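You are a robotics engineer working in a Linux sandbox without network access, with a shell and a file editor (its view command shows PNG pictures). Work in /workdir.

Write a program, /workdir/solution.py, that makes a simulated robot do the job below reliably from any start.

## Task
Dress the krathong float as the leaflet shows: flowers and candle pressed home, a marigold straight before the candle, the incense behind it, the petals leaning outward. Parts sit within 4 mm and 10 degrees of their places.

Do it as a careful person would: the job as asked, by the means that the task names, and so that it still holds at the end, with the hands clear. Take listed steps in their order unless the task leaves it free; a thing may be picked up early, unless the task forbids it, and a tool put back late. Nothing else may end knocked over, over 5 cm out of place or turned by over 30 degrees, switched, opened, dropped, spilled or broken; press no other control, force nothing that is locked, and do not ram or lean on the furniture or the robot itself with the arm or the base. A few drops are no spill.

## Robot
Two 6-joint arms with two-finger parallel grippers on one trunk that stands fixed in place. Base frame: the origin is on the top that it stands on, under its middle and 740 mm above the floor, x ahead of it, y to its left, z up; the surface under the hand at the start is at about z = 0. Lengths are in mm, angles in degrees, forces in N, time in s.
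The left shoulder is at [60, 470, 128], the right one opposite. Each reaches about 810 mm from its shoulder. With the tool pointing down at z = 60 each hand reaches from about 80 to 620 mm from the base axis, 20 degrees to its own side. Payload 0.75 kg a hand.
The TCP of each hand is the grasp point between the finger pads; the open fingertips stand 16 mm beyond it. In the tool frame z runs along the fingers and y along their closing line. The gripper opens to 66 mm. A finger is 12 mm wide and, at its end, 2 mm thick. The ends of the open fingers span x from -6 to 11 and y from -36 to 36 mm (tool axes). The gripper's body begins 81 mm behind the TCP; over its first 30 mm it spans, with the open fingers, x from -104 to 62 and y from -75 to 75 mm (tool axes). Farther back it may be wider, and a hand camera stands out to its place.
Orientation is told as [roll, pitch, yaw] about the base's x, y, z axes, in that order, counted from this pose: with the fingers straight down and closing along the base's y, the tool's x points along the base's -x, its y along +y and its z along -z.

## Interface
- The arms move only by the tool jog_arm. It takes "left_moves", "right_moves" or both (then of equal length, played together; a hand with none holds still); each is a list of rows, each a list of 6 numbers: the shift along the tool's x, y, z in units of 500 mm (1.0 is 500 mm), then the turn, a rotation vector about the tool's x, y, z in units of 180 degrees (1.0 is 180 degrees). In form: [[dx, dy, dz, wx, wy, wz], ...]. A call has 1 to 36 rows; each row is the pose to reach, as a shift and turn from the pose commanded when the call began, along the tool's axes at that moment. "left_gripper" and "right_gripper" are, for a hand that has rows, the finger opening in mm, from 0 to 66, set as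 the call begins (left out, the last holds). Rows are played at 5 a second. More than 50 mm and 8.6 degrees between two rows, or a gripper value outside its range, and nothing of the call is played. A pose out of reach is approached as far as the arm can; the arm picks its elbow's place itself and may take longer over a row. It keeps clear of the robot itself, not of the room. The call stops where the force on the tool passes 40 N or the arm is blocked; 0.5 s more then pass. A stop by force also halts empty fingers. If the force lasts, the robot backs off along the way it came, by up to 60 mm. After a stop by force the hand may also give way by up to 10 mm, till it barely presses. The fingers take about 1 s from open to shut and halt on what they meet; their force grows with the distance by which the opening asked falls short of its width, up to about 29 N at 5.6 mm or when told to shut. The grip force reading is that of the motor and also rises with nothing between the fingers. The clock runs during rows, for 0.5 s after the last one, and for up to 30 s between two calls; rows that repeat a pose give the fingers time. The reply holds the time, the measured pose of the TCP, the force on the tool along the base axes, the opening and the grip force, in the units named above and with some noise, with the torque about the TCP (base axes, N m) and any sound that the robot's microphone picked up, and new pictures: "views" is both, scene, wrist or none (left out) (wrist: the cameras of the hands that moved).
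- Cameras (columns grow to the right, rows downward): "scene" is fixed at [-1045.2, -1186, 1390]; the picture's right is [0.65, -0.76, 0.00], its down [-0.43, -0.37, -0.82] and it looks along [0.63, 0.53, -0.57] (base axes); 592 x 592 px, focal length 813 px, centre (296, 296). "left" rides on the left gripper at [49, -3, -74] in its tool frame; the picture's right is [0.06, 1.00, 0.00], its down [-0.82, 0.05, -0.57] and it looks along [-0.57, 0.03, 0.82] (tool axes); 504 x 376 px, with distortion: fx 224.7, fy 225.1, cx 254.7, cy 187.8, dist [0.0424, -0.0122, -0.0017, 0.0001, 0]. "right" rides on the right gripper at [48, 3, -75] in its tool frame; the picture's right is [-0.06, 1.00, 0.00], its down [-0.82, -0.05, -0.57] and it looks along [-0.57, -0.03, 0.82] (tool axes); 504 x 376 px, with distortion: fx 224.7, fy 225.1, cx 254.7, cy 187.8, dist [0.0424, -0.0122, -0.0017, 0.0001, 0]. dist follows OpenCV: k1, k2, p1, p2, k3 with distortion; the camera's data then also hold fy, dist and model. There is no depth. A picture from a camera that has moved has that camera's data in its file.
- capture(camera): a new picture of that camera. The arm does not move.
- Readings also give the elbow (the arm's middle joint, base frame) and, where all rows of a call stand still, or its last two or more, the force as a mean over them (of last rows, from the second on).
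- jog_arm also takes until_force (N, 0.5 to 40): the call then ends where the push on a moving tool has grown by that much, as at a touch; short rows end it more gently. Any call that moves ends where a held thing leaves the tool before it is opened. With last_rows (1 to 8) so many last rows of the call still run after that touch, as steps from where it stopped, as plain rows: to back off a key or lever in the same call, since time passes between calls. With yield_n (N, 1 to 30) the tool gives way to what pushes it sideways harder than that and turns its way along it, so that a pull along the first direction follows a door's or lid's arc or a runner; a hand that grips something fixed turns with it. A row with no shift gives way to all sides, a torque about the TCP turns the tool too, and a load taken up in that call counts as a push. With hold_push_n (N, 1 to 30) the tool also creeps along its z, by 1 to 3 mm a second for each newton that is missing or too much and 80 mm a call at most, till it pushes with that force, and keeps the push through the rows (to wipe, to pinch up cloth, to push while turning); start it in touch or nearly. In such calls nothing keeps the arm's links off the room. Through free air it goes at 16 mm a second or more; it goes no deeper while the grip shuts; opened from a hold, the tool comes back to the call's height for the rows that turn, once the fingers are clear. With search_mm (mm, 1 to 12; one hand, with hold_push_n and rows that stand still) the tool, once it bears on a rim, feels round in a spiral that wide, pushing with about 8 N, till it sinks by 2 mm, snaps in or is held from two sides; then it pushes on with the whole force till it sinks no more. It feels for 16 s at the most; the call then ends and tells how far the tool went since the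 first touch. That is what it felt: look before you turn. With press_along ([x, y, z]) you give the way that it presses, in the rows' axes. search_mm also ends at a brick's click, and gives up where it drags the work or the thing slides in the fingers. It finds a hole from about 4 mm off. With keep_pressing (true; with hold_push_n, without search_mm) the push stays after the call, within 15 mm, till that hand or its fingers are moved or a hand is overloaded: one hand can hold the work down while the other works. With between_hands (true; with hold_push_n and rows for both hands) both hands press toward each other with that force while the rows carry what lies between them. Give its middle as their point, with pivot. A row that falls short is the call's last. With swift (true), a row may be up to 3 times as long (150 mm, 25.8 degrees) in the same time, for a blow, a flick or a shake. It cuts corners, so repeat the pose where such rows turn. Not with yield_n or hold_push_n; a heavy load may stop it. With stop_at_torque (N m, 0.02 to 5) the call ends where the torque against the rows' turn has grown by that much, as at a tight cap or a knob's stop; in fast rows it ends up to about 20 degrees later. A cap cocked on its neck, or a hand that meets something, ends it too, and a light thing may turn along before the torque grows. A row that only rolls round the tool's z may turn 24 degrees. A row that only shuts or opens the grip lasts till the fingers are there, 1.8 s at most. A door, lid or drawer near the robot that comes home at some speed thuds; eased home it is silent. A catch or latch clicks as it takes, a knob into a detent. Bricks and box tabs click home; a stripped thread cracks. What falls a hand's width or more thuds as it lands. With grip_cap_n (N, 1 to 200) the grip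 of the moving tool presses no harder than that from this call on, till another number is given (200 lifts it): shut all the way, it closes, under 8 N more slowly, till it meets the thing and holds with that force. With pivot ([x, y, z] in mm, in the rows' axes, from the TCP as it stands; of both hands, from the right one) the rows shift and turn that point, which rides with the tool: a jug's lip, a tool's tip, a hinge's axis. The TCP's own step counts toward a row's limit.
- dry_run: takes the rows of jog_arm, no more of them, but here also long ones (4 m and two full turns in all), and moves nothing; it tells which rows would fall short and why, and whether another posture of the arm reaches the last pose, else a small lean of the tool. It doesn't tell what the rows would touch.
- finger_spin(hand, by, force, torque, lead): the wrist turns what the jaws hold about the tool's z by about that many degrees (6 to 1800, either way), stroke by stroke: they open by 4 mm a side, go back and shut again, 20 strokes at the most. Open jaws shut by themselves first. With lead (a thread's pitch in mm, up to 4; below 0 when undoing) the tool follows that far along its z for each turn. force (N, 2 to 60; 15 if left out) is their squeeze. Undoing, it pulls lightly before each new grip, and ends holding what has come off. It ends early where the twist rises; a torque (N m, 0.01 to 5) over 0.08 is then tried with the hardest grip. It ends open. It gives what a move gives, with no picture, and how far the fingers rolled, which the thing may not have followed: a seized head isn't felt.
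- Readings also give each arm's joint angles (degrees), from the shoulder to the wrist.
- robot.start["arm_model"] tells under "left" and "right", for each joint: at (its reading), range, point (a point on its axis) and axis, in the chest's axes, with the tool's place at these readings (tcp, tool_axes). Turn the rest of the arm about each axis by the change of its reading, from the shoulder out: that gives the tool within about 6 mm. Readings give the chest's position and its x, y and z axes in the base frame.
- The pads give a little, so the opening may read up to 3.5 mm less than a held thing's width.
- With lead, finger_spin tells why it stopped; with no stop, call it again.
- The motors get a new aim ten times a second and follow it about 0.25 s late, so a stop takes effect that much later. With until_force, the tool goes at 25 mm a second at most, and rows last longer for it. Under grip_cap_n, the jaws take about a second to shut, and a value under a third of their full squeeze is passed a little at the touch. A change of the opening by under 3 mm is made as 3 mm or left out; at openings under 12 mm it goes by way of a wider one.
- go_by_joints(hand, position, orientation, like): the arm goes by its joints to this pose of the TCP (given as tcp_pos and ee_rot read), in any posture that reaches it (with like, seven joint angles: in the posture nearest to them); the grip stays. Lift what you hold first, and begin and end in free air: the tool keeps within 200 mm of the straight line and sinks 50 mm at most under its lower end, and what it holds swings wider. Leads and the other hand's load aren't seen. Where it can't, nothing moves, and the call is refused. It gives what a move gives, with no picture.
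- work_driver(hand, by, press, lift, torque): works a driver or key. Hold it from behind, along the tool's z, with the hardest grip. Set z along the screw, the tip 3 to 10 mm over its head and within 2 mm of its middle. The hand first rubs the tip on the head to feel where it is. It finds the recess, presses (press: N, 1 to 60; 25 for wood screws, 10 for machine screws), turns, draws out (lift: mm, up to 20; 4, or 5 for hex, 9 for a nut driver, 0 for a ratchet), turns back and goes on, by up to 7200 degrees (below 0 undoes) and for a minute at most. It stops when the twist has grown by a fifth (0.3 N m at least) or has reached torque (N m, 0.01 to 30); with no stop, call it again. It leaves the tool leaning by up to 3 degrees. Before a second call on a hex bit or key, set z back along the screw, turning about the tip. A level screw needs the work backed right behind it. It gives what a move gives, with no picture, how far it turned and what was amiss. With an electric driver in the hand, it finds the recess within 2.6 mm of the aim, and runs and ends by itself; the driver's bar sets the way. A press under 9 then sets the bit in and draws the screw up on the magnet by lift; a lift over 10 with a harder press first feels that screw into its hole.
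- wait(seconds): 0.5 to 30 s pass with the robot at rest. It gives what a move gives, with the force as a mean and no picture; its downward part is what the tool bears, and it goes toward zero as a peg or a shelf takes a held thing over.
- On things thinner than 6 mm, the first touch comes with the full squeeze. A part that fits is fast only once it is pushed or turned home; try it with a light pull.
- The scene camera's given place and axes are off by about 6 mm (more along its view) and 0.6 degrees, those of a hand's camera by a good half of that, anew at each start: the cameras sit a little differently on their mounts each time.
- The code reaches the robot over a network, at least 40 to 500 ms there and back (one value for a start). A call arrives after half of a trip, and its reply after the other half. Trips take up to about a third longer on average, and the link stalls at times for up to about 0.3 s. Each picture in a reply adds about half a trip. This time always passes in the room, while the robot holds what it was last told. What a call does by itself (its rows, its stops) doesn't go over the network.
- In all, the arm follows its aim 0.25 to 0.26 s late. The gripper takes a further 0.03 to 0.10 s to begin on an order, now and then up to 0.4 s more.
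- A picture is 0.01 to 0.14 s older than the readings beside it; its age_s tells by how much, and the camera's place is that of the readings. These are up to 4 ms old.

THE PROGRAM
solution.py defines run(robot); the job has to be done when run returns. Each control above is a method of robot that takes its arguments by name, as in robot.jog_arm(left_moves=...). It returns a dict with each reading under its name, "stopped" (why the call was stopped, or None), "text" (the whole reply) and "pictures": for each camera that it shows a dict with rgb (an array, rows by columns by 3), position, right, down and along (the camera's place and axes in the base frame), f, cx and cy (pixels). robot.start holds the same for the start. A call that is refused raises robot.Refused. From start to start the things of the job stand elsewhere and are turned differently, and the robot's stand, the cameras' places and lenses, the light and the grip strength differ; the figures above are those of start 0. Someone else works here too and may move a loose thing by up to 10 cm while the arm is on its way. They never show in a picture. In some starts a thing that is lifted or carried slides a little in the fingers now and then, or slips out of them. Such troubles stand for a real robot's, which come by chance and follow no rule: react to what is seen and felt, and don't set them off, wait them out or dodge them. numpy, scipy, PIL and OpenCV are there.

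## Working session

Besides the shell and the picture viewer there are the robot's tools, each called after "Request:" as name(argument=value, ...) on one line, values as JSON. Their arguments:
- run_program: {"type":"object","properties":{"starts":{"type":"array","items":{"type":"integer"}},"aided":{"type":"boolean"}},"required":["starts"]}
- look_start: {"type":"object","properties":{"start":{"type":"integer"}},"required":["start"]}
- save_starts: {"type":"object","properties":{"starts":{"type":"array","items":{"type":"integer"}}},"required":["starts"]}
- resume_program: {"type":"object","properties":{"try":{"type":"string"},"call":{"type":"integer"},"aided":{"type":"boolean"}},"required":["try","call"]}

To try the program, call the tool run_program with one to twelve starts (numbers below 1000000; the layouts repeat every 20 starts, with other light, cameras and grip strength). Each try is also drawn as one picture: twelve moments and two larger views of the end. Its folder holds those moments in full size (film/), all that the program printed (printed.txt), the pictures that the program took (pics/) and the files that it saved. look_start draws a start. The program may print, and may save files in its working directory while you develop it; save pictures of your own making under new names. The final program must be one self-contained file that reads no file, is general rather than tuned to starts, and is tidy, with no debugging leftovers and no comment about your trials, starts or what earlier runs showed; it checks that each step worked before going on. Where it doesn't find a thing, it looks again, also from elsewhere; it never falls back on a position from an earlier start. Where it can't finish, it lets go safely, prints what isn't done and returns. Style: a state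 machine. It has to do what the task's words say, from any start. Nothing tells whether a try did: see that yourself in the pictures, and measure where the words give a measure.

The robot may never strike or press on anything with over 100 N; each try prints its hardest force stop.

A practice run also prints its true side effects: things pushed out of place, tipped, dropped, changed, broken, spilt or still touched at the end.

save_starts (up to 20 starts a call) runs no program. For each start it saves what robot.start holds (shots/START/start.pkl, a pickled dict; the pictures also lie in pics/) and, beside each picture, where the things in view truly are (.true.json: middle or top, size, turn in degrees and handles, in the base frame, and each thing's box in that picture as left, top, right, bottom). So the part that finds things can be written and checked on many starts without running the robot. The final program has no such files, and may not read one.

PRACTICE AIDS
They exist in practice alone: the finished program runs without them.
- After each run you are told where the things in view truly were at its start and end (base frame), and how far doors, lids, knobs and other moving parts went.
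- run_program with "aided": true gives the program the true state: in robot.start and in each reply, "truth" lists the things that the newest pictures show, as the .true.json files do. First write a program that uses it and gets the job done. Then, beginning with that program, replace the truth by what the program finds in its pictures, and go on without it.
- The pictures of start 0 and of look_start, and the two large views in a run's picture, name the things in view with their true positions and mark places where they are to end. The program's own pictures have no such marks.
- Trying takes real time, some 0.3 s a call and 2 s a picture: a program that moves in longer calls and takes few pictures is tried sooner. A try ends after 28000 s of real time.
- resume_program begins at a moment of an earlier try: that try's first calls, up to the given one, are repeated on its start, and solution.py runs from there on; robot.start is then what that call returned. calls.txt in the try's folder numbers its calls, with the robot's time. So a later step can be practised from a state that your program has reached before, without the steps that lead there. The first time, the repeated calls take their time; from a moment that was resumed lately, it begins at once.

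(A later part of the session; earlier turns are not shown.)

Request:
run_program(starts=[0,19], aided=true)

```text
start 0: the program ran to its end; ended at 154 s after 97 calls; force stops 0; side effects: none; picture: runs/033_start0/film.png
truly, at the start (base frame, mm): banana trunk slice middle [354.0, 21.0, 18.0], turned -28.0 degrees; folded leaf petal middle [256.0, 346.0, 28.0], turned 93.0 degrees; folded leaf petal middle [244.0, 240.0, 50.0], turned -90.0 degrees; folded leaf petal middle [302.0, 330.0, 50.0], turned -90.0 degrees; folded leaf petal middle [302.0, 240.0, 50.0], turned -90.0 degrees; folded leaf petal middle [360.0, 330.0, 50.0], turned -90.0 degrees; folded leaf petal middle [360.0, 240.0, 50.0], turned -90.0 degrees; folded leaf petal middle [418.0, 330.0, 50.0], turned -90.0 degrees; folded leaf petal middle [418.0, 240.0, 50.0], turned -90.0 degrees; incense stick middle [360.0, -359.0, 74.0], turned -61.0 degrees; incense stick middle [403.0, -335.0, 74.0], turned -61.0 degrees; marigold flower middle [241.0, -152.0, 28.0], turned -98.0 degrees; globe amaranth flower middle [233.0, -207.0, 27.0], turned -98.0 degrees; marigold flower middle [296.0, -161.0, 28.0], turned -98.0 degrees; globe amaranth flower middle [288.0, -215.0, 27.0], turned -98.0 degrees; marigold flower middle [350.0, -169.0, 28.0], turned -98.0 degrees
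truly, at the end (base frame, mm): banana trunk slice middle [354.0, 22.0, 18.0], turned -28.0 degrees; folded leaf petal middle [410.0, -45.0, 60.0], turned 40.0 degrees; folded leaf petal middle [243.0, 243.0, 50.0], turned -91.0 degrees; folded leaf petal middle [302.0, 332.0, 50.0], turned -91.0 degrees; folded leaf petal middle [301.0, 242.0, 50.0], turned -91.0 degrees; folded leaf petal middle [360.0, 331.0, 50.0], turned -91.0 degrees; folded leaf petal middle [359.0, 241.0, 50.0], turned -91.0 degrees; folded leaf petal middle [418.0, 330.0, 50.0], turned -91.0 degrees; folded leaf petal middle [417.0, 240.0, 50.0], turned -91.0 degrees; incense stick middle [360.0, -359.0, 74.0], turned -61.0 degrees; incense stick middle [403.0, -335.0, 74.0], turned -61.0 degrees; incense stick middle [447.0, -311.0, 74.0], turned -61.0 degrees; marigold flower middle [241.0, -152.0, 28.0], turned -98.0 degrees; globe amaranth flower middle [233.0, -207.0, 27.0], turned -98.0 degrees; marigold flower middle [296.0, -161.0, 28.0], turned -98.0 degrees; globe amaranth flower middle [288.0, -215.0, 27.0], turned -98.0 degrees
[97] Not done: 3 x incense not set in the slice.
[97] Not done: 7 x petal not set in the slice.

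start 19: the program ran to its end; ended at 165 s after 100 calls; force stops 0; side effects: none; picture: runs/033_start19/film.png
truly, at the start (base frame, mm): banana trunk slice middle [360.0, 90.0, 18.0], turned -121.0 degrees; folded leaf petal middle [244.0, 347.0, 50.0], turned -69.0 degrees; folded leaf petal middle [276.0, 263.0, 50.0], turned -69.0 degrees; folded leaf petal middle [298.0, 368.0, 50.0], turned -69.0 degrees; folded leaf petal middle [330.0, 284.0, 50.0], turned -69.0 degrees; folded leaf petal middle [352.0, 389.0, 50.0], turned -69.0 degrees; folded leaf petal middle [384.0, 305.0, 50.0], turned -69.0 degrees; folded leaf petal middle [411.0, 397.0, 28.0], turned -68.0 degrees; folded leaf petal middle [438.0, 326.0, 50.0], turned -69.0 degrees; incense stick middle [350.0, -291.0, 74.0], turned -71.0 degrees; incense stick middle [397.0, -275.0, 74.0], turned -71.0 degrees; marigold flower middle [223.0, -119.0, 28.0], turned -87.0 degrees; globe amaranth flower middle [226.0, -174.0, 27.0], turned -87.0 degrees; marigold flower middle [277.0, -116.0, 28.0], turned -87.0 degrees; globe amaranth flower middle [280.0, -171.0, 27.0], turned -87.0 degrees; marigold flower middle [332.0, -113.0, 28.0], turned -87.0 degrees
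truly, at the end (base frame, mm): banana trunk slice middle [358.0, 87.0, 18.0], turned -120.0 degrees; folded leaf petal middle [243.0, 347.0, 50.0], turned -69.0 degrees; folded leaf petal middle [275.0, 263.0, 50.0], turned -69.0 degrees; folded leaf petal middle [298.0, 367.0, 50.0], turned -69.0 degrees; folded leaf petal middle [329.0, 283.0, 50.0], turned -69.0 degrees; folded leaf petal middle [352.0, 388.0, 50.0], turned -69.0 degrees; folded leaf petal middle [384.0, 304.0, 50.0], turned -69.0 degrees; folded leaf petal middle [276.0, 43.0, 68.0], turned -59.0 degrees; folded leaf petal middle [438.0, 324.0, 50.0], turned -69.0 degrees; incense stick middle [350.0, -291.0, 74.0], turned -71.0 degrees; incense stick middle [397.0, -275.0, 74.0], turned -71.0 degrees; incense stick middle [445.0, -259.0, 74.0], turned -71.0 degrees; marigold flower middle [223.0, -119.0, 28.0], turned -87.0 degrees; globe amaranth flower middle [226.0, -174.0, 27.0], turned -87.0 degrees; marigold flower middle [277.0, -116.0, 28.0], turned -87.0 degrees; globe amaranth flower middle [280.0, -171.0, 27.0], turned -87.0 degrees
[100] Not done: 3 x incense not set in the slice.
[100] Not done: 7 x petal not set in the slice.
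```

```bash
cd /workdir && for s in 0 19; do sed -n '/== take_up/,$p' runs/033_start$s/notes.txt | grep -v "agree\|petal rack\|Not done\|\] slice\|creep" | cut -c1-150 | head -42; done
```

```text
[59] == take_up
[59] edge grip 0.0 [-32.5 -12.9 142.7   0.   50.3 -36.2]
[61] locate [110, 110] 93 19 [0. 0. 0.] [-0.9 -0.2 -0.2 -0.2  0.2  0.1]
[63] down [ 2.  -0.2  1.3  1.   0.8 -0.5] [-0.1  0.7  4.1]
[64] edge width 47.5 [ 1.7 -1.8  1.   0.7  1.  -0.5]
[65] == offer
[66] locate [106, 95] 129 19 [ 1.6 -2.8  0.8] [-1.2  1.1 -1.7  0.6  1.   1.1]
[67] == take_over
[69] locate [64, 59] 66 30 [-19.   14.9  -5.4] [ 9.3 -0.3  7.7  0.1 -2.6 -1.6]
[71] locate [51, 52] 56 35 [-2.7  0.  -2. ] [ 0.1  0.1  0.1 -0.4  2.   0.4]
[73] locate [20, 49] 61 34 [-1.1  0.7 -0.8] [ 0.2 -0.3  0.1  0.1  0.2 -0.5]
[76] taken over 5.1 [-1.5  0.5 -1.4 -0.5  0.1  0. ]
[81] == carry
[81] place cost 6.17 seat 19 [48.6 41.3 52.7 10.4 84.5  7.2]
[83] in hand [-0.1  3.4  3.1  1.3  0.2 -0.1] 24 31 [-1.   0.1  1.1]
[83] off [ 6.8  0.9 37.5] turn [ 1.1 -0.9 -0.5]
[83] == align
[85] in hand [-0.1  3.3  3.1  1.5  0.1 -0.1] 22 31 [-1.   0.2  1.2]
[85] off [-2.7  2.3 14.7] turn [-0.  -0.   0.4]
[88] in hand [-0.2  3.5  2.8  1.3 -0.  -0.2] 29 30 [-1.   0.1  1.1]
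[88] off [-0.9 -1.1  1.5] turn [-1.6 -0.   0.3]
[88] == enter
[89] probe [ 1.4  1.8 -0.9] [1.4 1.6 2.1]
[90] probe [ 0.6  0.2 -5.4] [-7.  -8.3 -0.7]
[90] entered [ 0.6  0.2 -5.4] [-7.  -8.3 -0.7]
[90] == sink
[91] sunk -13.36 [-4.4 -4.6  0.7] 5.1
[92] sunk -16.8 [ 3.6  2.5 10.2] 5.1
[92] == press
[92] == release
[95] == inspect
[96] after True 0.67
[96] == choose
[96] == finish
[59] == take_up
[59] edge grip 0.0 [ -8.3  11.1 113.1  -0.   55.8 148.1]
[62] locate [103, 95] 93 5 [ 3.8 -0.3 -2.4] [-0.2 -0.2  7.6 -0.2  1.5  0.1]
[64] down [ 1.9 -0.6  0.2 -0.6  0.2  0.3] [-1.4  0.5  1.9]
[65] edge width 46.1 [ 0.4  0.3 -0.6 -0.3  0.7  0.1]
[66] == offer
[67] locate [97, 56] 121 13 [-4.2  2.9  1.7] [-0.2  4.2 -2.2 -0.2  0.8  0.2]
[68] == take_over
[70] locate [59, 48] 61 54 [-15.3  10.1 -11.4] [10.  -2.3 12.5  0.8 -2.8 -1.4]
[72] locate [38, 40] 56 65 [-4.7 -1.8 -4. ] [-0.4  0.9  0.6 -1.   0.8 -1.6]
[74] locate [41, 26] 60 63 [-1.6  1.1 -1.1] [-0.3  0.   0.  -0.   0.8 -0. ]
[77] taken over 5.0 [ 0.1  0.5 -0.1 -0.4 -0.3  0.7]
[82] == carry
[82] place cost 9.0 seat 19 [ 69.4  37.5  59.5  -5.9  74.3 123.4]
[84] in hand [-0.2  0.1  0.   0.3  0.3 -0.2] 21 21 False
[84] off [ 0.9  3.1 30.8] turn [ 0.  -0.2  0.2]
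[84] == align
[86] in hand [ 0.  -0.1  0.4 -0.3  0.   0. ] 11 19 False
[86] off [-0.6  1.  17.3] turn [ 0.5  0.  -0. ]
[89] in hand [ 0.  -0.1  0.3 -0.3 -0.   0. ] 14 20 False
[89] off [0.1 2.2 7.1] turn [0.1 0.2 0.4]
[89] == enter
[90] probe [ 0.9  1.6 -2.8] [-1.8 -3.4  0.5]
[91] probe [ 0.3  0.4 -5.5] [-1.9 -5.4  0.2]
[91] entered [ 0.3  0.4 -5.5] [-1.9 -5.4  0.2]
[91] == sink
[92] sunk -6.63 [0.4 4.9 7.8] 5.0
[93] sunk -11.23 [1.4 7.  8.8] 5.0
[93] == press
[94] press 7 [-7.5  3.8 -7.4  0.6  0.8  0.3] [-2.1 -5.9  4.3] False
[95] press 11 [-8.1  4.  -8.3  0.7  1.1  0.2] [0.4 2.1 9.8] False
[95] == release
[98] == inspect
[99] after True 0.91
[99] == choose
[99] == finish
```

```bash
cd /workdir && ls && wc -l src/*.py && cat build.py devwrap.py
```

```text
__pycache__
build.py
devwrap.py
kr.py
lib0.py
lib1.py
pics
runs
shots
solution.py
src
start0
tmp
vis0.py
  105 src/a_geom.py
  145 src/b_arm.py
  263 src/c_vision.py
  139 src/d_hand.py
  219 src/e_parts.py
  261 src/f_things.py
  259 src/g_plan.py
  505 src/h_job.py
 1896 total
import sys,glob,re
# build.py final | dev [extra file]
src=''.join(open(f).read() for f in sorted(glob.glob('/workdir/src/*.py')))
if sys.argv[1]=='final': open('/workdir/solution.py','w').write(re.sub(r'(?m)^ *note\(.*\n','',src).rstrip()+'\n')
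else:
    open('/workdir/kr.py','w').write(src+'\ndef note(*a): pass\n')
    extra=open(sys.argv[2]).read() if len(sys.argv)>2 else ''
    open('/workdir/solution.py','w').write(src+'\n'+extra+'\n'+open('/workdir/devwrap.py').read())
# ---- development recorder
import pickle as _pk, traceback as _tb, sys as _sys, builtins as _bi, time as _time
_OUT=open('notes.txt','w'); _LOG=[]
def print(*a,**k):
    with np.printoptions(precision=1,suppress=True,linewidth=220): _bi.print(f'[{len(_LOG)}]',*a,file=_OUT,flush=True)
def note(*a):
    if globals().get("QUIET"): return
    if len(a)==1 and isinstance(a[0],View):
        h=_sys._getframe(1).f_locals['self']; e=_LOG[-1]; e['view']=a[0].pose.copy(); e['white']=h.white; e['mount']=h.mount.copy(); e['doubt']=a[0].doubt; e['width']=h.width
        if h.part: e['part']=(h.part.kind.name,h.part.local.copy()); e['gripped']=copy.copy(h.part.gripped)
        j=_JOB[0]
        e['things']=[None if t.pose is None else t.pose.copy() for t in (j.slice,*j.bench.racks)]; e['filled']=[x.part is not None for x in j.slice.seats]
        e['racked']=[isinstance(p.holder,Rack) for p in j.bench.parts[:20]]; e['seat']=j.seat and j.slice.seats.index(j.seat)
        return
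    print(*[round(x,2) if isinstance(x,float) else '' if isinstance(x,View) else x for x in a])
_JOB=[None]; _init=Job.__init__
def _keep(self,robot): _JOB[0]=self; _init(self,robot)
Job.__init__=_keep
class _Rec:
    def __init__(s,r):
        s.r=r; s.Refused=r.Refused; s.start=dict(r.start)
        if 'arm_model' not in s.start: s.start['arm_model']=_pk.load(open('/workdir/shots/10/start.pkl','rb'))['arm_model']
    def __getattr__(s,n):
        def f(**kw):
            r=getattr(s.r,n)(**kw); fr=_sys._getframe(1); names=[]
            while fr and len(names)<12: names.append(fr.f_code.co_name); fr=fr.f_back
            names=[x for x in names if x not in('send','follow','play','look','run','<module>','_run_code','_run_module_code','run_path','_run_module_as_main')]
            d=dict(r); d.update(call=n,kw=kw,tag='<'.join(names[:3]),cpu=_time.process_time()); _LOG.append(d); return r
        return f
_run=run
def run(robot):
    rec=_Rec(robot)
    try: _run(rec)
    except Exception: print(_tb.format_exc())
    finally:
        _pk.dump(_LOG,open('log.pkl','wb')); _pk.dump(rec.start,open('start.pkl','wb'))
        _OUT.flush(); _bi.print(''.join(open('notes.txt').readlines()[-2:])[-160:])
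_give=Job.give_up
def give_up(self):
    note('GIVEUP',self.kind and self.kind.name)
    if self.hand.part or len(self.surveyed)<2 or globals().get('STRICT'): return _give(self)
    self.slice.seats.remove(self.bench.open_seats(self.hand,self.kind)[0]); self.effort=0; self.seat=None
    return self.choose
Job.give_up=give_up
```

```bash
cd /workdir && cat src/h_job.py
```

```text
# ---------------------------------------------------------------- the job

PARKED = {"left": hand_pose(vec(240, 420, 260), -15), "right": hand_pose(vec(240, -410, 260), 15)}
OVERVIEW = {"left": ((330, 330), (330, 60)), "right": ((330, -300), (330, -130), (300, 40))}
FINGERTIPS = vec(2, 0, 16)
OFFER = shift(300, -30, 225) @ rot_z(-105) @ rot_y(-70)     # where a petal passes from hand to hand, tip along x
AIM_OFF = (0, 0, 0.5, 0.9, 0, 1.2, 1.4, 0, 1.7, 2.0, 0.7, 2.4)      # by how much to aim beside a seat after misses
PATIENCE = 90           # steps that one part may take; a trouble counts as eight


class Job:
    """The state machine. Each state does one step, checks it and returns the next state."""

    def __init__(self, robot):
        self.robot, self.bench = robot, Bench()
        self.slice = self.bench.slice
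        self.hands = {side: Hand(robot, side) for side in ("left", "right")}
        self.hand = self.hands["right"]
        self.kind = self.seat = self.home = self.line = None
        self.misses = self.effort = self.drags = 0
        self.surveyed = []
        self.searched = False       # whether a fallen petal has been looked for since the last sign of one
        self.fallen = self.edge_grip = None     # such a petal, and the left hand's grip while it has it

    def run(self):
        state = self.survey
        while state:
            self.effort += 1
            if self.effort > PATIENCE:
                state = self.give_up
            note('==', state.__name__)
            try:
                state = state()
            except (Trouble, self.robot.Refused) as trouble:
                note('TROUBLE', trouble)
                self.effort += 8
                state = None if state == self.give_up else self.recover
        self.report()

    def report(self):
        for kind in KINDS:
            count = sum(seat.kind == kind and not seat.part for seat in self.slice.seats)
            if count:
                print(f"Not done: {count} x {kind} not set in the slice.")

    # Moves and looks that the states share.

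    def use(self, side):
        """Make this the working hand, with the other one out of its way."""
        if self.hand.side != side:
            self.travel(PARKED[self.hand.side])
            self.hand = self.hands[side]
        return self.hand

    def travel(self, pose, **options):
        self.hand.follow(route(self.hand, pose, self.bench.obstacles()), **options)

    def look_at(self, target, height, turn=0, lean=5):
        self.travel(viewpoint(self.hand, target, height, turn, lean, self.bench.obstacles()))
        return self.hand.look()

    def overview(self):
        return [self.look_at(vec(x, y, 20), 250) for x, y in OVERVIEW[self.hand.side]]

    def find(self, thing, views=None):
        """Look for a thing where it was, then wherever an overview suggests."""
        def places():
            if thing.pose is not None:
                yield thing.pose
            yield from thing.candidates(views or self.overview())
        for place in places():
            for height, turn, lean in ((215, 0, 10), (200, -40, 20), (200, 40, 20)):
                if thing.track(self.hand, self.look_at(apply(place, thing.top * UP), height, turn, lean)):
                    return
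        raise Trouble(f"the {thing.name} is nowhere to be seen")

    def calibrate(self):
        """Learn the working hand's errors from views of the slice; return an overview."""
        hand = self.hand
        views = self.overview()
        hand.white = table_colour(views)
        for view in views:
            view.paint(hand.white)
        self.find(self.slice, views)
        sights = []
        for height, turn, lean in ((175, -55, 15), (175, 0, 28), (175, 55, 15), (165, 15, 0),
                                   (150, -30, 25), (150, 30, 25), (150, 0, 12)):
            if len(sights) < 4:
                view = self.look_at(apply(self.slice.pose, SLICE_TOP * UP), height, turn, lean)
                sights += [view] * self.slice.track(hand, view)
        if len(sights) < 2:
            raise Trouble("the slice shows too poorly to go by")
        hand.find_fingers(views + sights)
        hand.calibrate(sights)
        note('offsets', hand.offsets, 'mount', difference(hand.mount, hand.stated_mount)[:3])
        self.find(self.slice)
        for view in views:
            view.pose = hand.model(view.read, hand.offsets) @ hand.mount
        return views

    def over_seat(self, height):
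        """The hand's pose with the held part's point this high over the mouth of its seat."""
        return raised(self.slice.pose @ self.home @ inverse(self.hand.part.local), self.kind.depth + height)

    def mouth(self):
        return (self.slice.pose @ self.seat.pose)[:3, 3]

    def offset(self):
        """Where the held part's point is, counted from the mouth of its seat."""
        return self.hand.part.pose[:3, 3] - self.mouth()

    def backdrop(self, pose):
        """From 0 to 1, how plain the slice is behind the held part's point, seen with the hand in this pose."""
        hand = self.hand
        if not self.kind.pin:
            return 1.0
        eye, pin = (pose @ hand.mount)[:3, 3], apply(pose @ hand.part.local, np.outer((-3, 0, 3, 6), UP))
        behind = eye + (pin - eye) * (eye[2] - SLICE_TOP) / (eye[2] - pin[:, 2:])
        holes = apply(self.slice.pose, [seat.pose[:3, 3] for seat in self.slice.seats])
        return min(ramp(np.linalg.norm(holes[:, None] - behind, axis=2).min(), 3.5, 6.5),
                   1 - self.bench.obstacles().hidden(eye, behind[1]))

    def sight(self):
        """Find the slice in a new view, and the held part too where its point shows well."""
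        hand = self.hand
        view = hand.look()
        if not hand.holds():
            raise Trouble(f"the {self.kind.name} has slipped out")
        if not self.slice.track(hand, view):
            raise Trouble("the slice is not where it was")
        if self.backdrop(hand.pose) > 0.5 and self.offset()[2] > 1:
            hand.part.track_in_hand(view)
        note('off', self.offset(), 'turn', difference(hand.part.pose, self.slice.pose @ self.home)[3:])

    def sight_fallen(self, petal, turn, slack):
        view = self.look_at(apply(petal.pose @ BLADE, 25 * UP), 150, turn)
        petal.rack.track(self.hand, view)
        return petal.locate(view, vec(1, slack, slack, slack, 1.5, 1.5))

    def lose(self, hand):
        """What the hand held is gone."""
        note('LOST', hand.part.pose[:3, 3])
        hand.part.holder = hand.part = self.edge_grip = None
        self.searched = False

    # The states.

    def survey(self):
        """Let each hand learn its errors and find the slice and its racks."""
        for side in ("left", "right"):
            if side not in self.surveyed:
                self.use(side)
                views = self.calibrate()
                for rack in self.bench.racks:
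                    if rack.parts[0].kind.side == side:
                        self.find(rack, views)
                self.surveyed.append(side)
        self.effort = 0
        return self.choose

    def choose(self):
        """Take up the next kind of part in the leaflet's order."""
        wanted = {seat.kind for seat in self.slice.seats if not seat.part}
        self.kind = next((kind for kind in KINDS.values() if kind.name in wanted), None)
        if self.kind is None:
            return self.finish
        if self.hand.side != self.kind.side:
            self.use(self.kind.side)
            self.find(self.slice)
            self.drags = 0
        if self.kind.name == "petal" and not self.searched:
            return self.search
        if length((self.slice.pose[:3, 3] - self.hand.shoulder)[:2]) > REACH_LIMITS[self.hand.side]:
            if length(self.bench.station(self.hand) - self.slice.pose[:3, 3]) > 25 + 15 * self.drags:
                return self.draw_slice
        return self.pick

    def draw_slice(self):
        """Press the fingertips on the slice and draw it nearer."""
        hand = self.hand
        station = self.bench.station(hand)
        cost, grip = self.bench.plan_drag(hand, station - self.slice.pose[:3, 3])
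        note('station', station, 'cost', cost)
        if cost >= BLOCKED:
            return self.pick
        self.travel(raised(self.slice.pose @ grip, 45), grip=12)
        before = self.slice.pose
        if not self.slice.track(hand, hand.look()):
            raise Trouble("the slice is not where it was")
        if length(difference(self.slice.pose, before)) > 15:
            return self.choose
        self.drags += 1
        hand.go(raised(self.slice.pose @ grip, -3), 8)
        start, way = hand.read, station - self.slice.pose[:3, 3]
        hand.bear([start] * 2, FINGERTIPS, -20 * UP)
        hand.bear(hand.straight(start, shift(way) @ start, 8), FINGERTIPS, 3 * unit(way) - 20 * UP)
        hand.relax()
        self.slice.pose = shift(way) @ self.slice.pose
        hand.go(raised(hand.pose, 45))
        self.find(self.slice)
        return self.choose

    def pick(self):
        """Take the easiest part of the kind out of its rack."""
        hand, kind = self.hand, self.kind
        parts = [part for part in self.bench.parts if part.kind is kind and part.holder in self.bench.racks
                 and part.doubts < 2]
        if not parts:
            if kind.name == "petal":
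                return self.search
            raise Trouble(f"there is no {kind.name} in the rack")
        cost, part, grip = self.bench.plan_pick(hand, parts)
        note(kind.name, 'pick cost', round(cost, 2), part.pose[:3, 3], hand.solve(part.pose @ grip), grip[2, 3])
        if cost >= BLOCKED:
            raise Trouble(f"no {kind.name} can be reached")
        self.travel(part.hover(grip), grip=max(kind.opening, WIDE))
        before, view = part.pose, hand.look()
        if not part.holder.track(hand, view):
            note('rack not tracked')
            self.find(part.holder)
            return self.pick
        note('moved', difference(part.pose, before), 'shown', part.shown(view))
        if length(difference(part.pose, before)) > 12:
            return self.pick
        if part.shown(view) < 0.1:
            note('MISSING')
            part.doubts += 1
            return self.pick
        goal = part.pose @ grip
        part.tried.append(grip)
        if length((part.backed(goal, 55) - hand.pose)[:2, 3]) > 4:
            hand.go(part.backed(goal, (hand.pose - goal)[2, 3] - 12), 10)
        hand.go(part.backed(goal, 10), 10)
        hand.creep(np.zeros(3), goal[:3, 3])
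        if length(hand.pose[:3, 3] - goal[:3, 3]) > 5:
            raise Trouble(f"the fingers do not get round the {kind.name}")
        hand.grip(kind.shut, grip_cap_n=kind.squeeze)
        note('width', hand.width, difference(hand.pose, goal))
        if not kind.widths[0] < hand.width < kind.widths[1]:
            part.doubts += 1
            raise Trouble(f"the {kind.name} is not in the fingers")
        hand.part, hand.snapped, self.misses = part.taken_by(hand, grip[:3, 3]), False, 0
        return self.draw_out

    def draw_out(self):
        """Lift the part. A stiff pin that leans outward would wedge and take its light rack along."""
        hand, part, start = self.hand, self.hand.part, self.hand.pose
        if self.kind.name in ("candle", "incense"):
            mouth = apply(part.pose, self.kind.depth * UP)
            axis = unit(UP + 0.04 * unit(part.rack.pose[:3, 3] - mouth * vec(1, 1, 0)))
            leaning = nudge(start, np.r_[0, 0, 0, np.degrees(np.cross(part.pose[:3, 2], axis))], mouth)
            hand.follow([hand.reading_for(raised(leaning, height)) for height in (1, 4, 9, 14)])
            if part.rack.rise(hand.look(), mouth) > 6:
                hand.go(start, 5)
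                hand.part, part.holder, part.local = None, part.rack, part.place
                raise Trouble(f"the {self.kind.name} sticks in its rack")
        hand.go(raised(hand.pose, self.kind.depth + 15 - (hand.pose - start)[2, 3]), 7)
        return self.carry

    def search(self):
        """See whether a petal lies flat, on its rack or on the table."""
        hand, petals = self.hand, [part for part in self.bench.parts if part.kind is self.kind]
        rack, loose = petals[0].rack, [part for part in petals if part.holder is not self.slice]
        views = self.overview()
        for turn, lean in ((-60, 5), (0, -10), (60, 5)):
            views.append(self.look_at(apply(rack.pose, RACK_TOP * UP), 220, turn, lean))
            rack.track(hand, views[-1])
        for level in (Level(RACK_TOP), Level(0.0)):
            for place in level.candidates(views):
                if rack.covers(place[:3, 3]) != (level.top > RACK_TOP):
                    continue
                petal = min(loose, key=lambda part: part.claim(views[-3:], place[:3, 3]))
                note('FOUND', place[:2, 3], heading(place[:, 0]), level.top, petals.index(petal))
                before = petal.holder, petal.local
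                petal.holder, petal.local, petal.votes = level, level.petal_at(place), 0
                if all(self.sight_fallen(petal, turn, slack) for turn, slack in ((-50, 8), (50, 3))):
                    self.fallen = petal
                    return self.take_up
                petal.holder, petal.local = before
        self.searched = True
        if not any(part.holder is rack and part.doubts < 2 for part in loose):
            raise Trouble("a petal is nowhere to be seen")
        return self.choose

    def take_up(self):
        """A petal that lies flat can only be lifted by its edges."""
        hand, petal = self.hand, self.fallen
        cost, frame, grip = self.bench.plan_edge_grip(hand, petal)
        note('edge grip', cost, hand.solve(frame @ grip))
        if cost >= BLOCKED:
            raise Trouble("the fallen petal cannot be reached")
        self.travel(raised(frame @ grip, 70), grip=66)
        view = hand.look()
        petal.rack.track(hand, view)
        if not petal.locate(view, vec(1, 4, 4, 4, 1.5, 1.5)):
            raise Trouble("the fallen petal is not where it was")
        frame = self.bench.plan_edge_grip(hand, petal)[1]
        hand.go(raised(frame @ grip, 10), 10)
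        hand.creep(np.zeros(3), (frame @ grip)[:3, 3])
        if (hand.pose - frame @ grip)[2, 3] > 1.5:
            hand.lean_on(2.0)
        note('down', difference(hand.pose, frame @ grip), hand.force)
        hand.grip(45, grip_cap_n=7)
        note('edge width', hand.width, difference(hand.pose, frame @ grip))
        hand.part, self.edge_grip = petal, grip
        petal.holder, petal.local = hand, inverse(hand.pose) @ petal.pose
        obstacles = self.bench.obstacles([petal.rack])
        hand.go(max((shift(frame[:3, 0] * along + 45 * UP) @ hand.pose for along in (0, -22, 22)),
                    key=lambda pose: obstacles.gaps(pose, hand.width, petal).min()), 6)
        return self.offer

    def offer(self):
        """See that the petal is in the left hand, and hold it out, upright, to the right one."""
        giver = self.use("left")
        if not giver.part.locate(giver.look(), vec(2, 3, 3, 4, 2, 8), giver.width):
            self.lose(giver)
            return self.choose
        self.travel(OFFER @ self.edge_grip)
        self.hand = self.hands["right"]
        return self.take_over

    def take_over(self):
        """Take the offered petal by its faces; then the left hand lets go and makes room."""
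        hand, giver, kind = self.hand, self.hands["left"], self.kind
        petal = copy.copy(giver.part)
        petal.holder, petal.local = Level(0.0), petal.pose
        middle = apply(petal.pose @ BLADE, 25 * UP)
        self.travel(viewpoint(hand, middle, middle[2] + 70, -10, 45, self.bench.obstacles()), grip=50)
        if not petal.locate(hand.look(), vec(12, 12, 12, 5, 5, 5), giver.width):
            raise Trouble("the offered petal does not show")
        for slack in (3.0, 1.5):
            grip = min((grip for _, grip in kind.grips[:2]), key=lambda grip: abs(hand.solve(petal.pose @ grip)[5]))
            hand.go(petal.backed(petal.pose @ grip, 25 + 10 * slack), 15)
            petal.locate(hand.look(), np.full(6, slack), giver.width)
        grip = min((grip for _, grip in kind.grips[:2]), key=lambda grip: abs(hand.solve(petal.pose @ grip)[5]))
        for _ in range(2):
            hand.go(petal.pose @ grip, 8)
        hand.grip(kind.shut, grip_cap_n=kind.squeeze)
        note('taken over', hand.width, difference(hand.pose, petal.pose @ grip))
        if not kind.widths[0] < hand.width < kind.widths[1]:
            raise Trouble("the offered petal is not in the fingers")
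        petal.taken_by(hand, grip[:3, 3])
        hand.part, giver.part, self.edge_grip = giver.part, None, None
        hand.part.holder, hand.part.local, hand.part.gripped = hand, petal.local, petal.local
        hand.snapped, self.misses = False, 0
        giver.grip(66)
        giver.go(giver.pose @ shift(0, 0, -60), 10)
        giver.follow(route(giver, PARKED["left"], self.bench.obstacles()))
        self.find(self.slice)
        return self.carry

    def carry(self):
        """Bring the part over its seat."""
        hand, part = self.hand, self.hand.part
        cost, self.seat, self.home = self.bench.plan_place(hand, part, part.local,
                                                           self.bench.open_seats(hand, self.kind))
        note('place cost', round(cost, 2), 'seat', self.slice.seats.index(self.seat), hand.solve(self.over_seat(0)))
        if cost >= BLOCKED:
            raise Trouble(f"no seat for the {self.kind.name} can be reached")
        self.travel(max((self.over_seat(height) for height in (32, 38, 26, 45)), key=self.backdrop))
        before = self.slice.pose
        self.sight()
        return self.carry if length(difference(self.slice.pose, before)) > 12 else self.align

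    def align(self):
        """Come down on the seat in steps, looking each time."""
        hand, part = self.hand, self.hand.part
        hand.go(self.over_seat(16), 6)
        self.sight()
        hand.creep(part.local[:3, 3], self.mouth() + 9 * UP)
        if self.offset()[2] > 6.5:
            hand.creep(part.local[:3, 3], self.mouth() + 4.5 * UP)
        self.sight()
        return self.enter

    def enter(self):
        """Put the point into the mouth, so lightly that a miss does no harm; after misses, aim around it."""
        hand, point = self.hand, self.hand.part.local[:3, 3]
        aim = self.mouth() + apply(rot_z(137 * self.misses), vec(AIM_OFF[self.misses % len(AIM_OFF)], 0, 0))
        hand.creep(point, aim - 3.5 * UP)
        for count in range(4):
            note('probe', self.offset(), hand.force)
            if self.offset()[2] < -3.5 or count and hand.force[2] > 4:
                break
            hand.lean_on(2.5)
        note('entered', self.offset(), hand.force)
        return self.sink if self.offset()[2] < -2.8 else self.back_off

    def back_off(self):
        """The point stands on the slice: learn from that how far it reaches, and lift it."""
        hand, part = self.hand, self.hand.part
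        note('BLOCKED')
        height = self.offset()[2]
        error = height - np.clip(height, -1.5, 0.5)
        part.local = part.gripped = inverse(hand.pose) @ raised(part.pose, -error)
        hand.relax()
        hand.go(raised(hand.pose, 26 - min(height, 0)), 6, touching=True)
        self.misses += 1
        if self.misses % 3 == 0:
            return self.carry
        if self.kind.pin:
            self.sight()
        return self.align

    def sink(self):
        """Lower the part to the bottom of its seat; the hand has to follow its aim."""
        hand, kind = self.hand, self.kind
        self.line = hand.read
        for depth in (11, kind.depth + 1):
            hand.go(raised(hand.pose, -depth - self.offset()[2]), 4, touching=True)
            note('sunk', self.offset()[2], hand.force, hand.width)
            if self.offset()[2] > (-6 if depth < kind.depth else -10) and not hand.snapped:
                return self.back_off
        return self.press

    def press(self):
        """Push the part home; one that snaps in is pushed harder until it is heard to."""
        hand, kind, bias = self.hand, self.kind, np.zeros(6)
        for force in range(7, 36 if kind.snaps else 12, 4):
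            if hand.snapped or not kind.snaps and self.offset()[2] < 1.5 - kind.depth:
                break
            upright = raised(self.line, hand.read[2, 3] - self.line[2, 3])
            bias[3:] += 0.6 * (hand.solve(upright) - hand.solve(hand.read))[3:] * (force > 7)
            hand.bear([upright] * 2, hand.part.local[:3, 3], -force * UP, bias)
            note('press', force, difference(hand.read, self.line), hand.force, hand.snapped)
        return self.release

    def release(self):
        hand, part = self.hand, self.hand.part
        hand.relax()
        hand.grip(self.kind.opening)
        hand.part, part.holder, part.local, self.seat.part = None, self.slice, self.home, part
        hand.go(part.backed(hand.pose, 45), 10)
        return self.inspect

    def inspect(self):
        """See that the part stands in its seat."""
        hand, part = self.hand, self.seat.part
        view = hand.look()
        note('after', self.slice.track(hand, view), part.shown(view))
        if self.kind.snaps and not hand.snapped:
            return self.push_down
        self.effort = 0
        return self.choose

    def push_down(self):
        """Press a part that has not snapped in home from above, with the shut fingertips."""
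        hand, part = self.hand, self.seat.part
        cost, grip = self.bench.plan_push(hand, part)
        note('PUSH', cost)
        self.travel(raised(part.pose @ grip, 25), grip=4)
        self.slice.track(hand, hand.look())
        hand.go(raised(part.pose @ grip, 10), 6)
        hand.creep(FINGERTIPS, apply(part.pose @ grip, FINGERTIPS) - UP)
        line, bias = hand.read, np.zeros(6)
        for force in range(7, 36, 4):
            if hand.snapped:
                break
            upright = raised(line, hand.read[2, 3] - line[2, 3])
            bias[3:] += 0.6 * (hand.solve(upright) - hand.solve(hand.read))[3:] * (force > 7)
            hand.bear([upright] * 2, FINGERTIPS, -force * UP, bias)
            note('push', force, difference(hand.read, line), hand.force, hand.snapped)
        hand.relax()
        hand.go(raised(hand.pose, 45), 10, grip=12)
        return self.inspect

    def recover(self):
        """After a trouble: stop pushing, come up and get one's bearings again."""
        hand = self.hand
        hand.relax()
        if hand.holds() and hand.snapped:
            return self.release
        if hand.part and not hand.holds():
            self.lose(hand)
        if not hand.part and self.kind and hand.width < self.kind.opening - 3:
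            hand.grip(self.kind.opening)
        if self.edge_grip is not None and not hand.part:
            hand.go(hand.pose @ shift(0, 0, -50), 10, touching=True)
        elif hand.pose[2, 3] < 200:
            hand.go(within_reach(hand, raised(hand.pose, 45)), 10, touching=True)
        if len(self.surveyed) < 2:
            return self.survey
        if self.edge_grip is not None:
            return self.offer
        self.find(self.slice)
        return self.carry if hand.part else self.choose

    def give_up(self):
        """Lay down what a hand still holds."""
        for hand in self.hands.values():
            if hand.holds():
                rest = self.bench.plan_rest(self.use(hand.side))
                self.travel(raised(rest, 40))
                hand.go(rest, 6)
                hand.grip(min(hand.width + 25, 66))
                hand.part = None
                hand.go(raised(rest, 60), 10)
        return self.finish()

    def finish(self):
        self.travel(PARKED[self.hand.side])


def run(robot):
    Job(robot).run()
```

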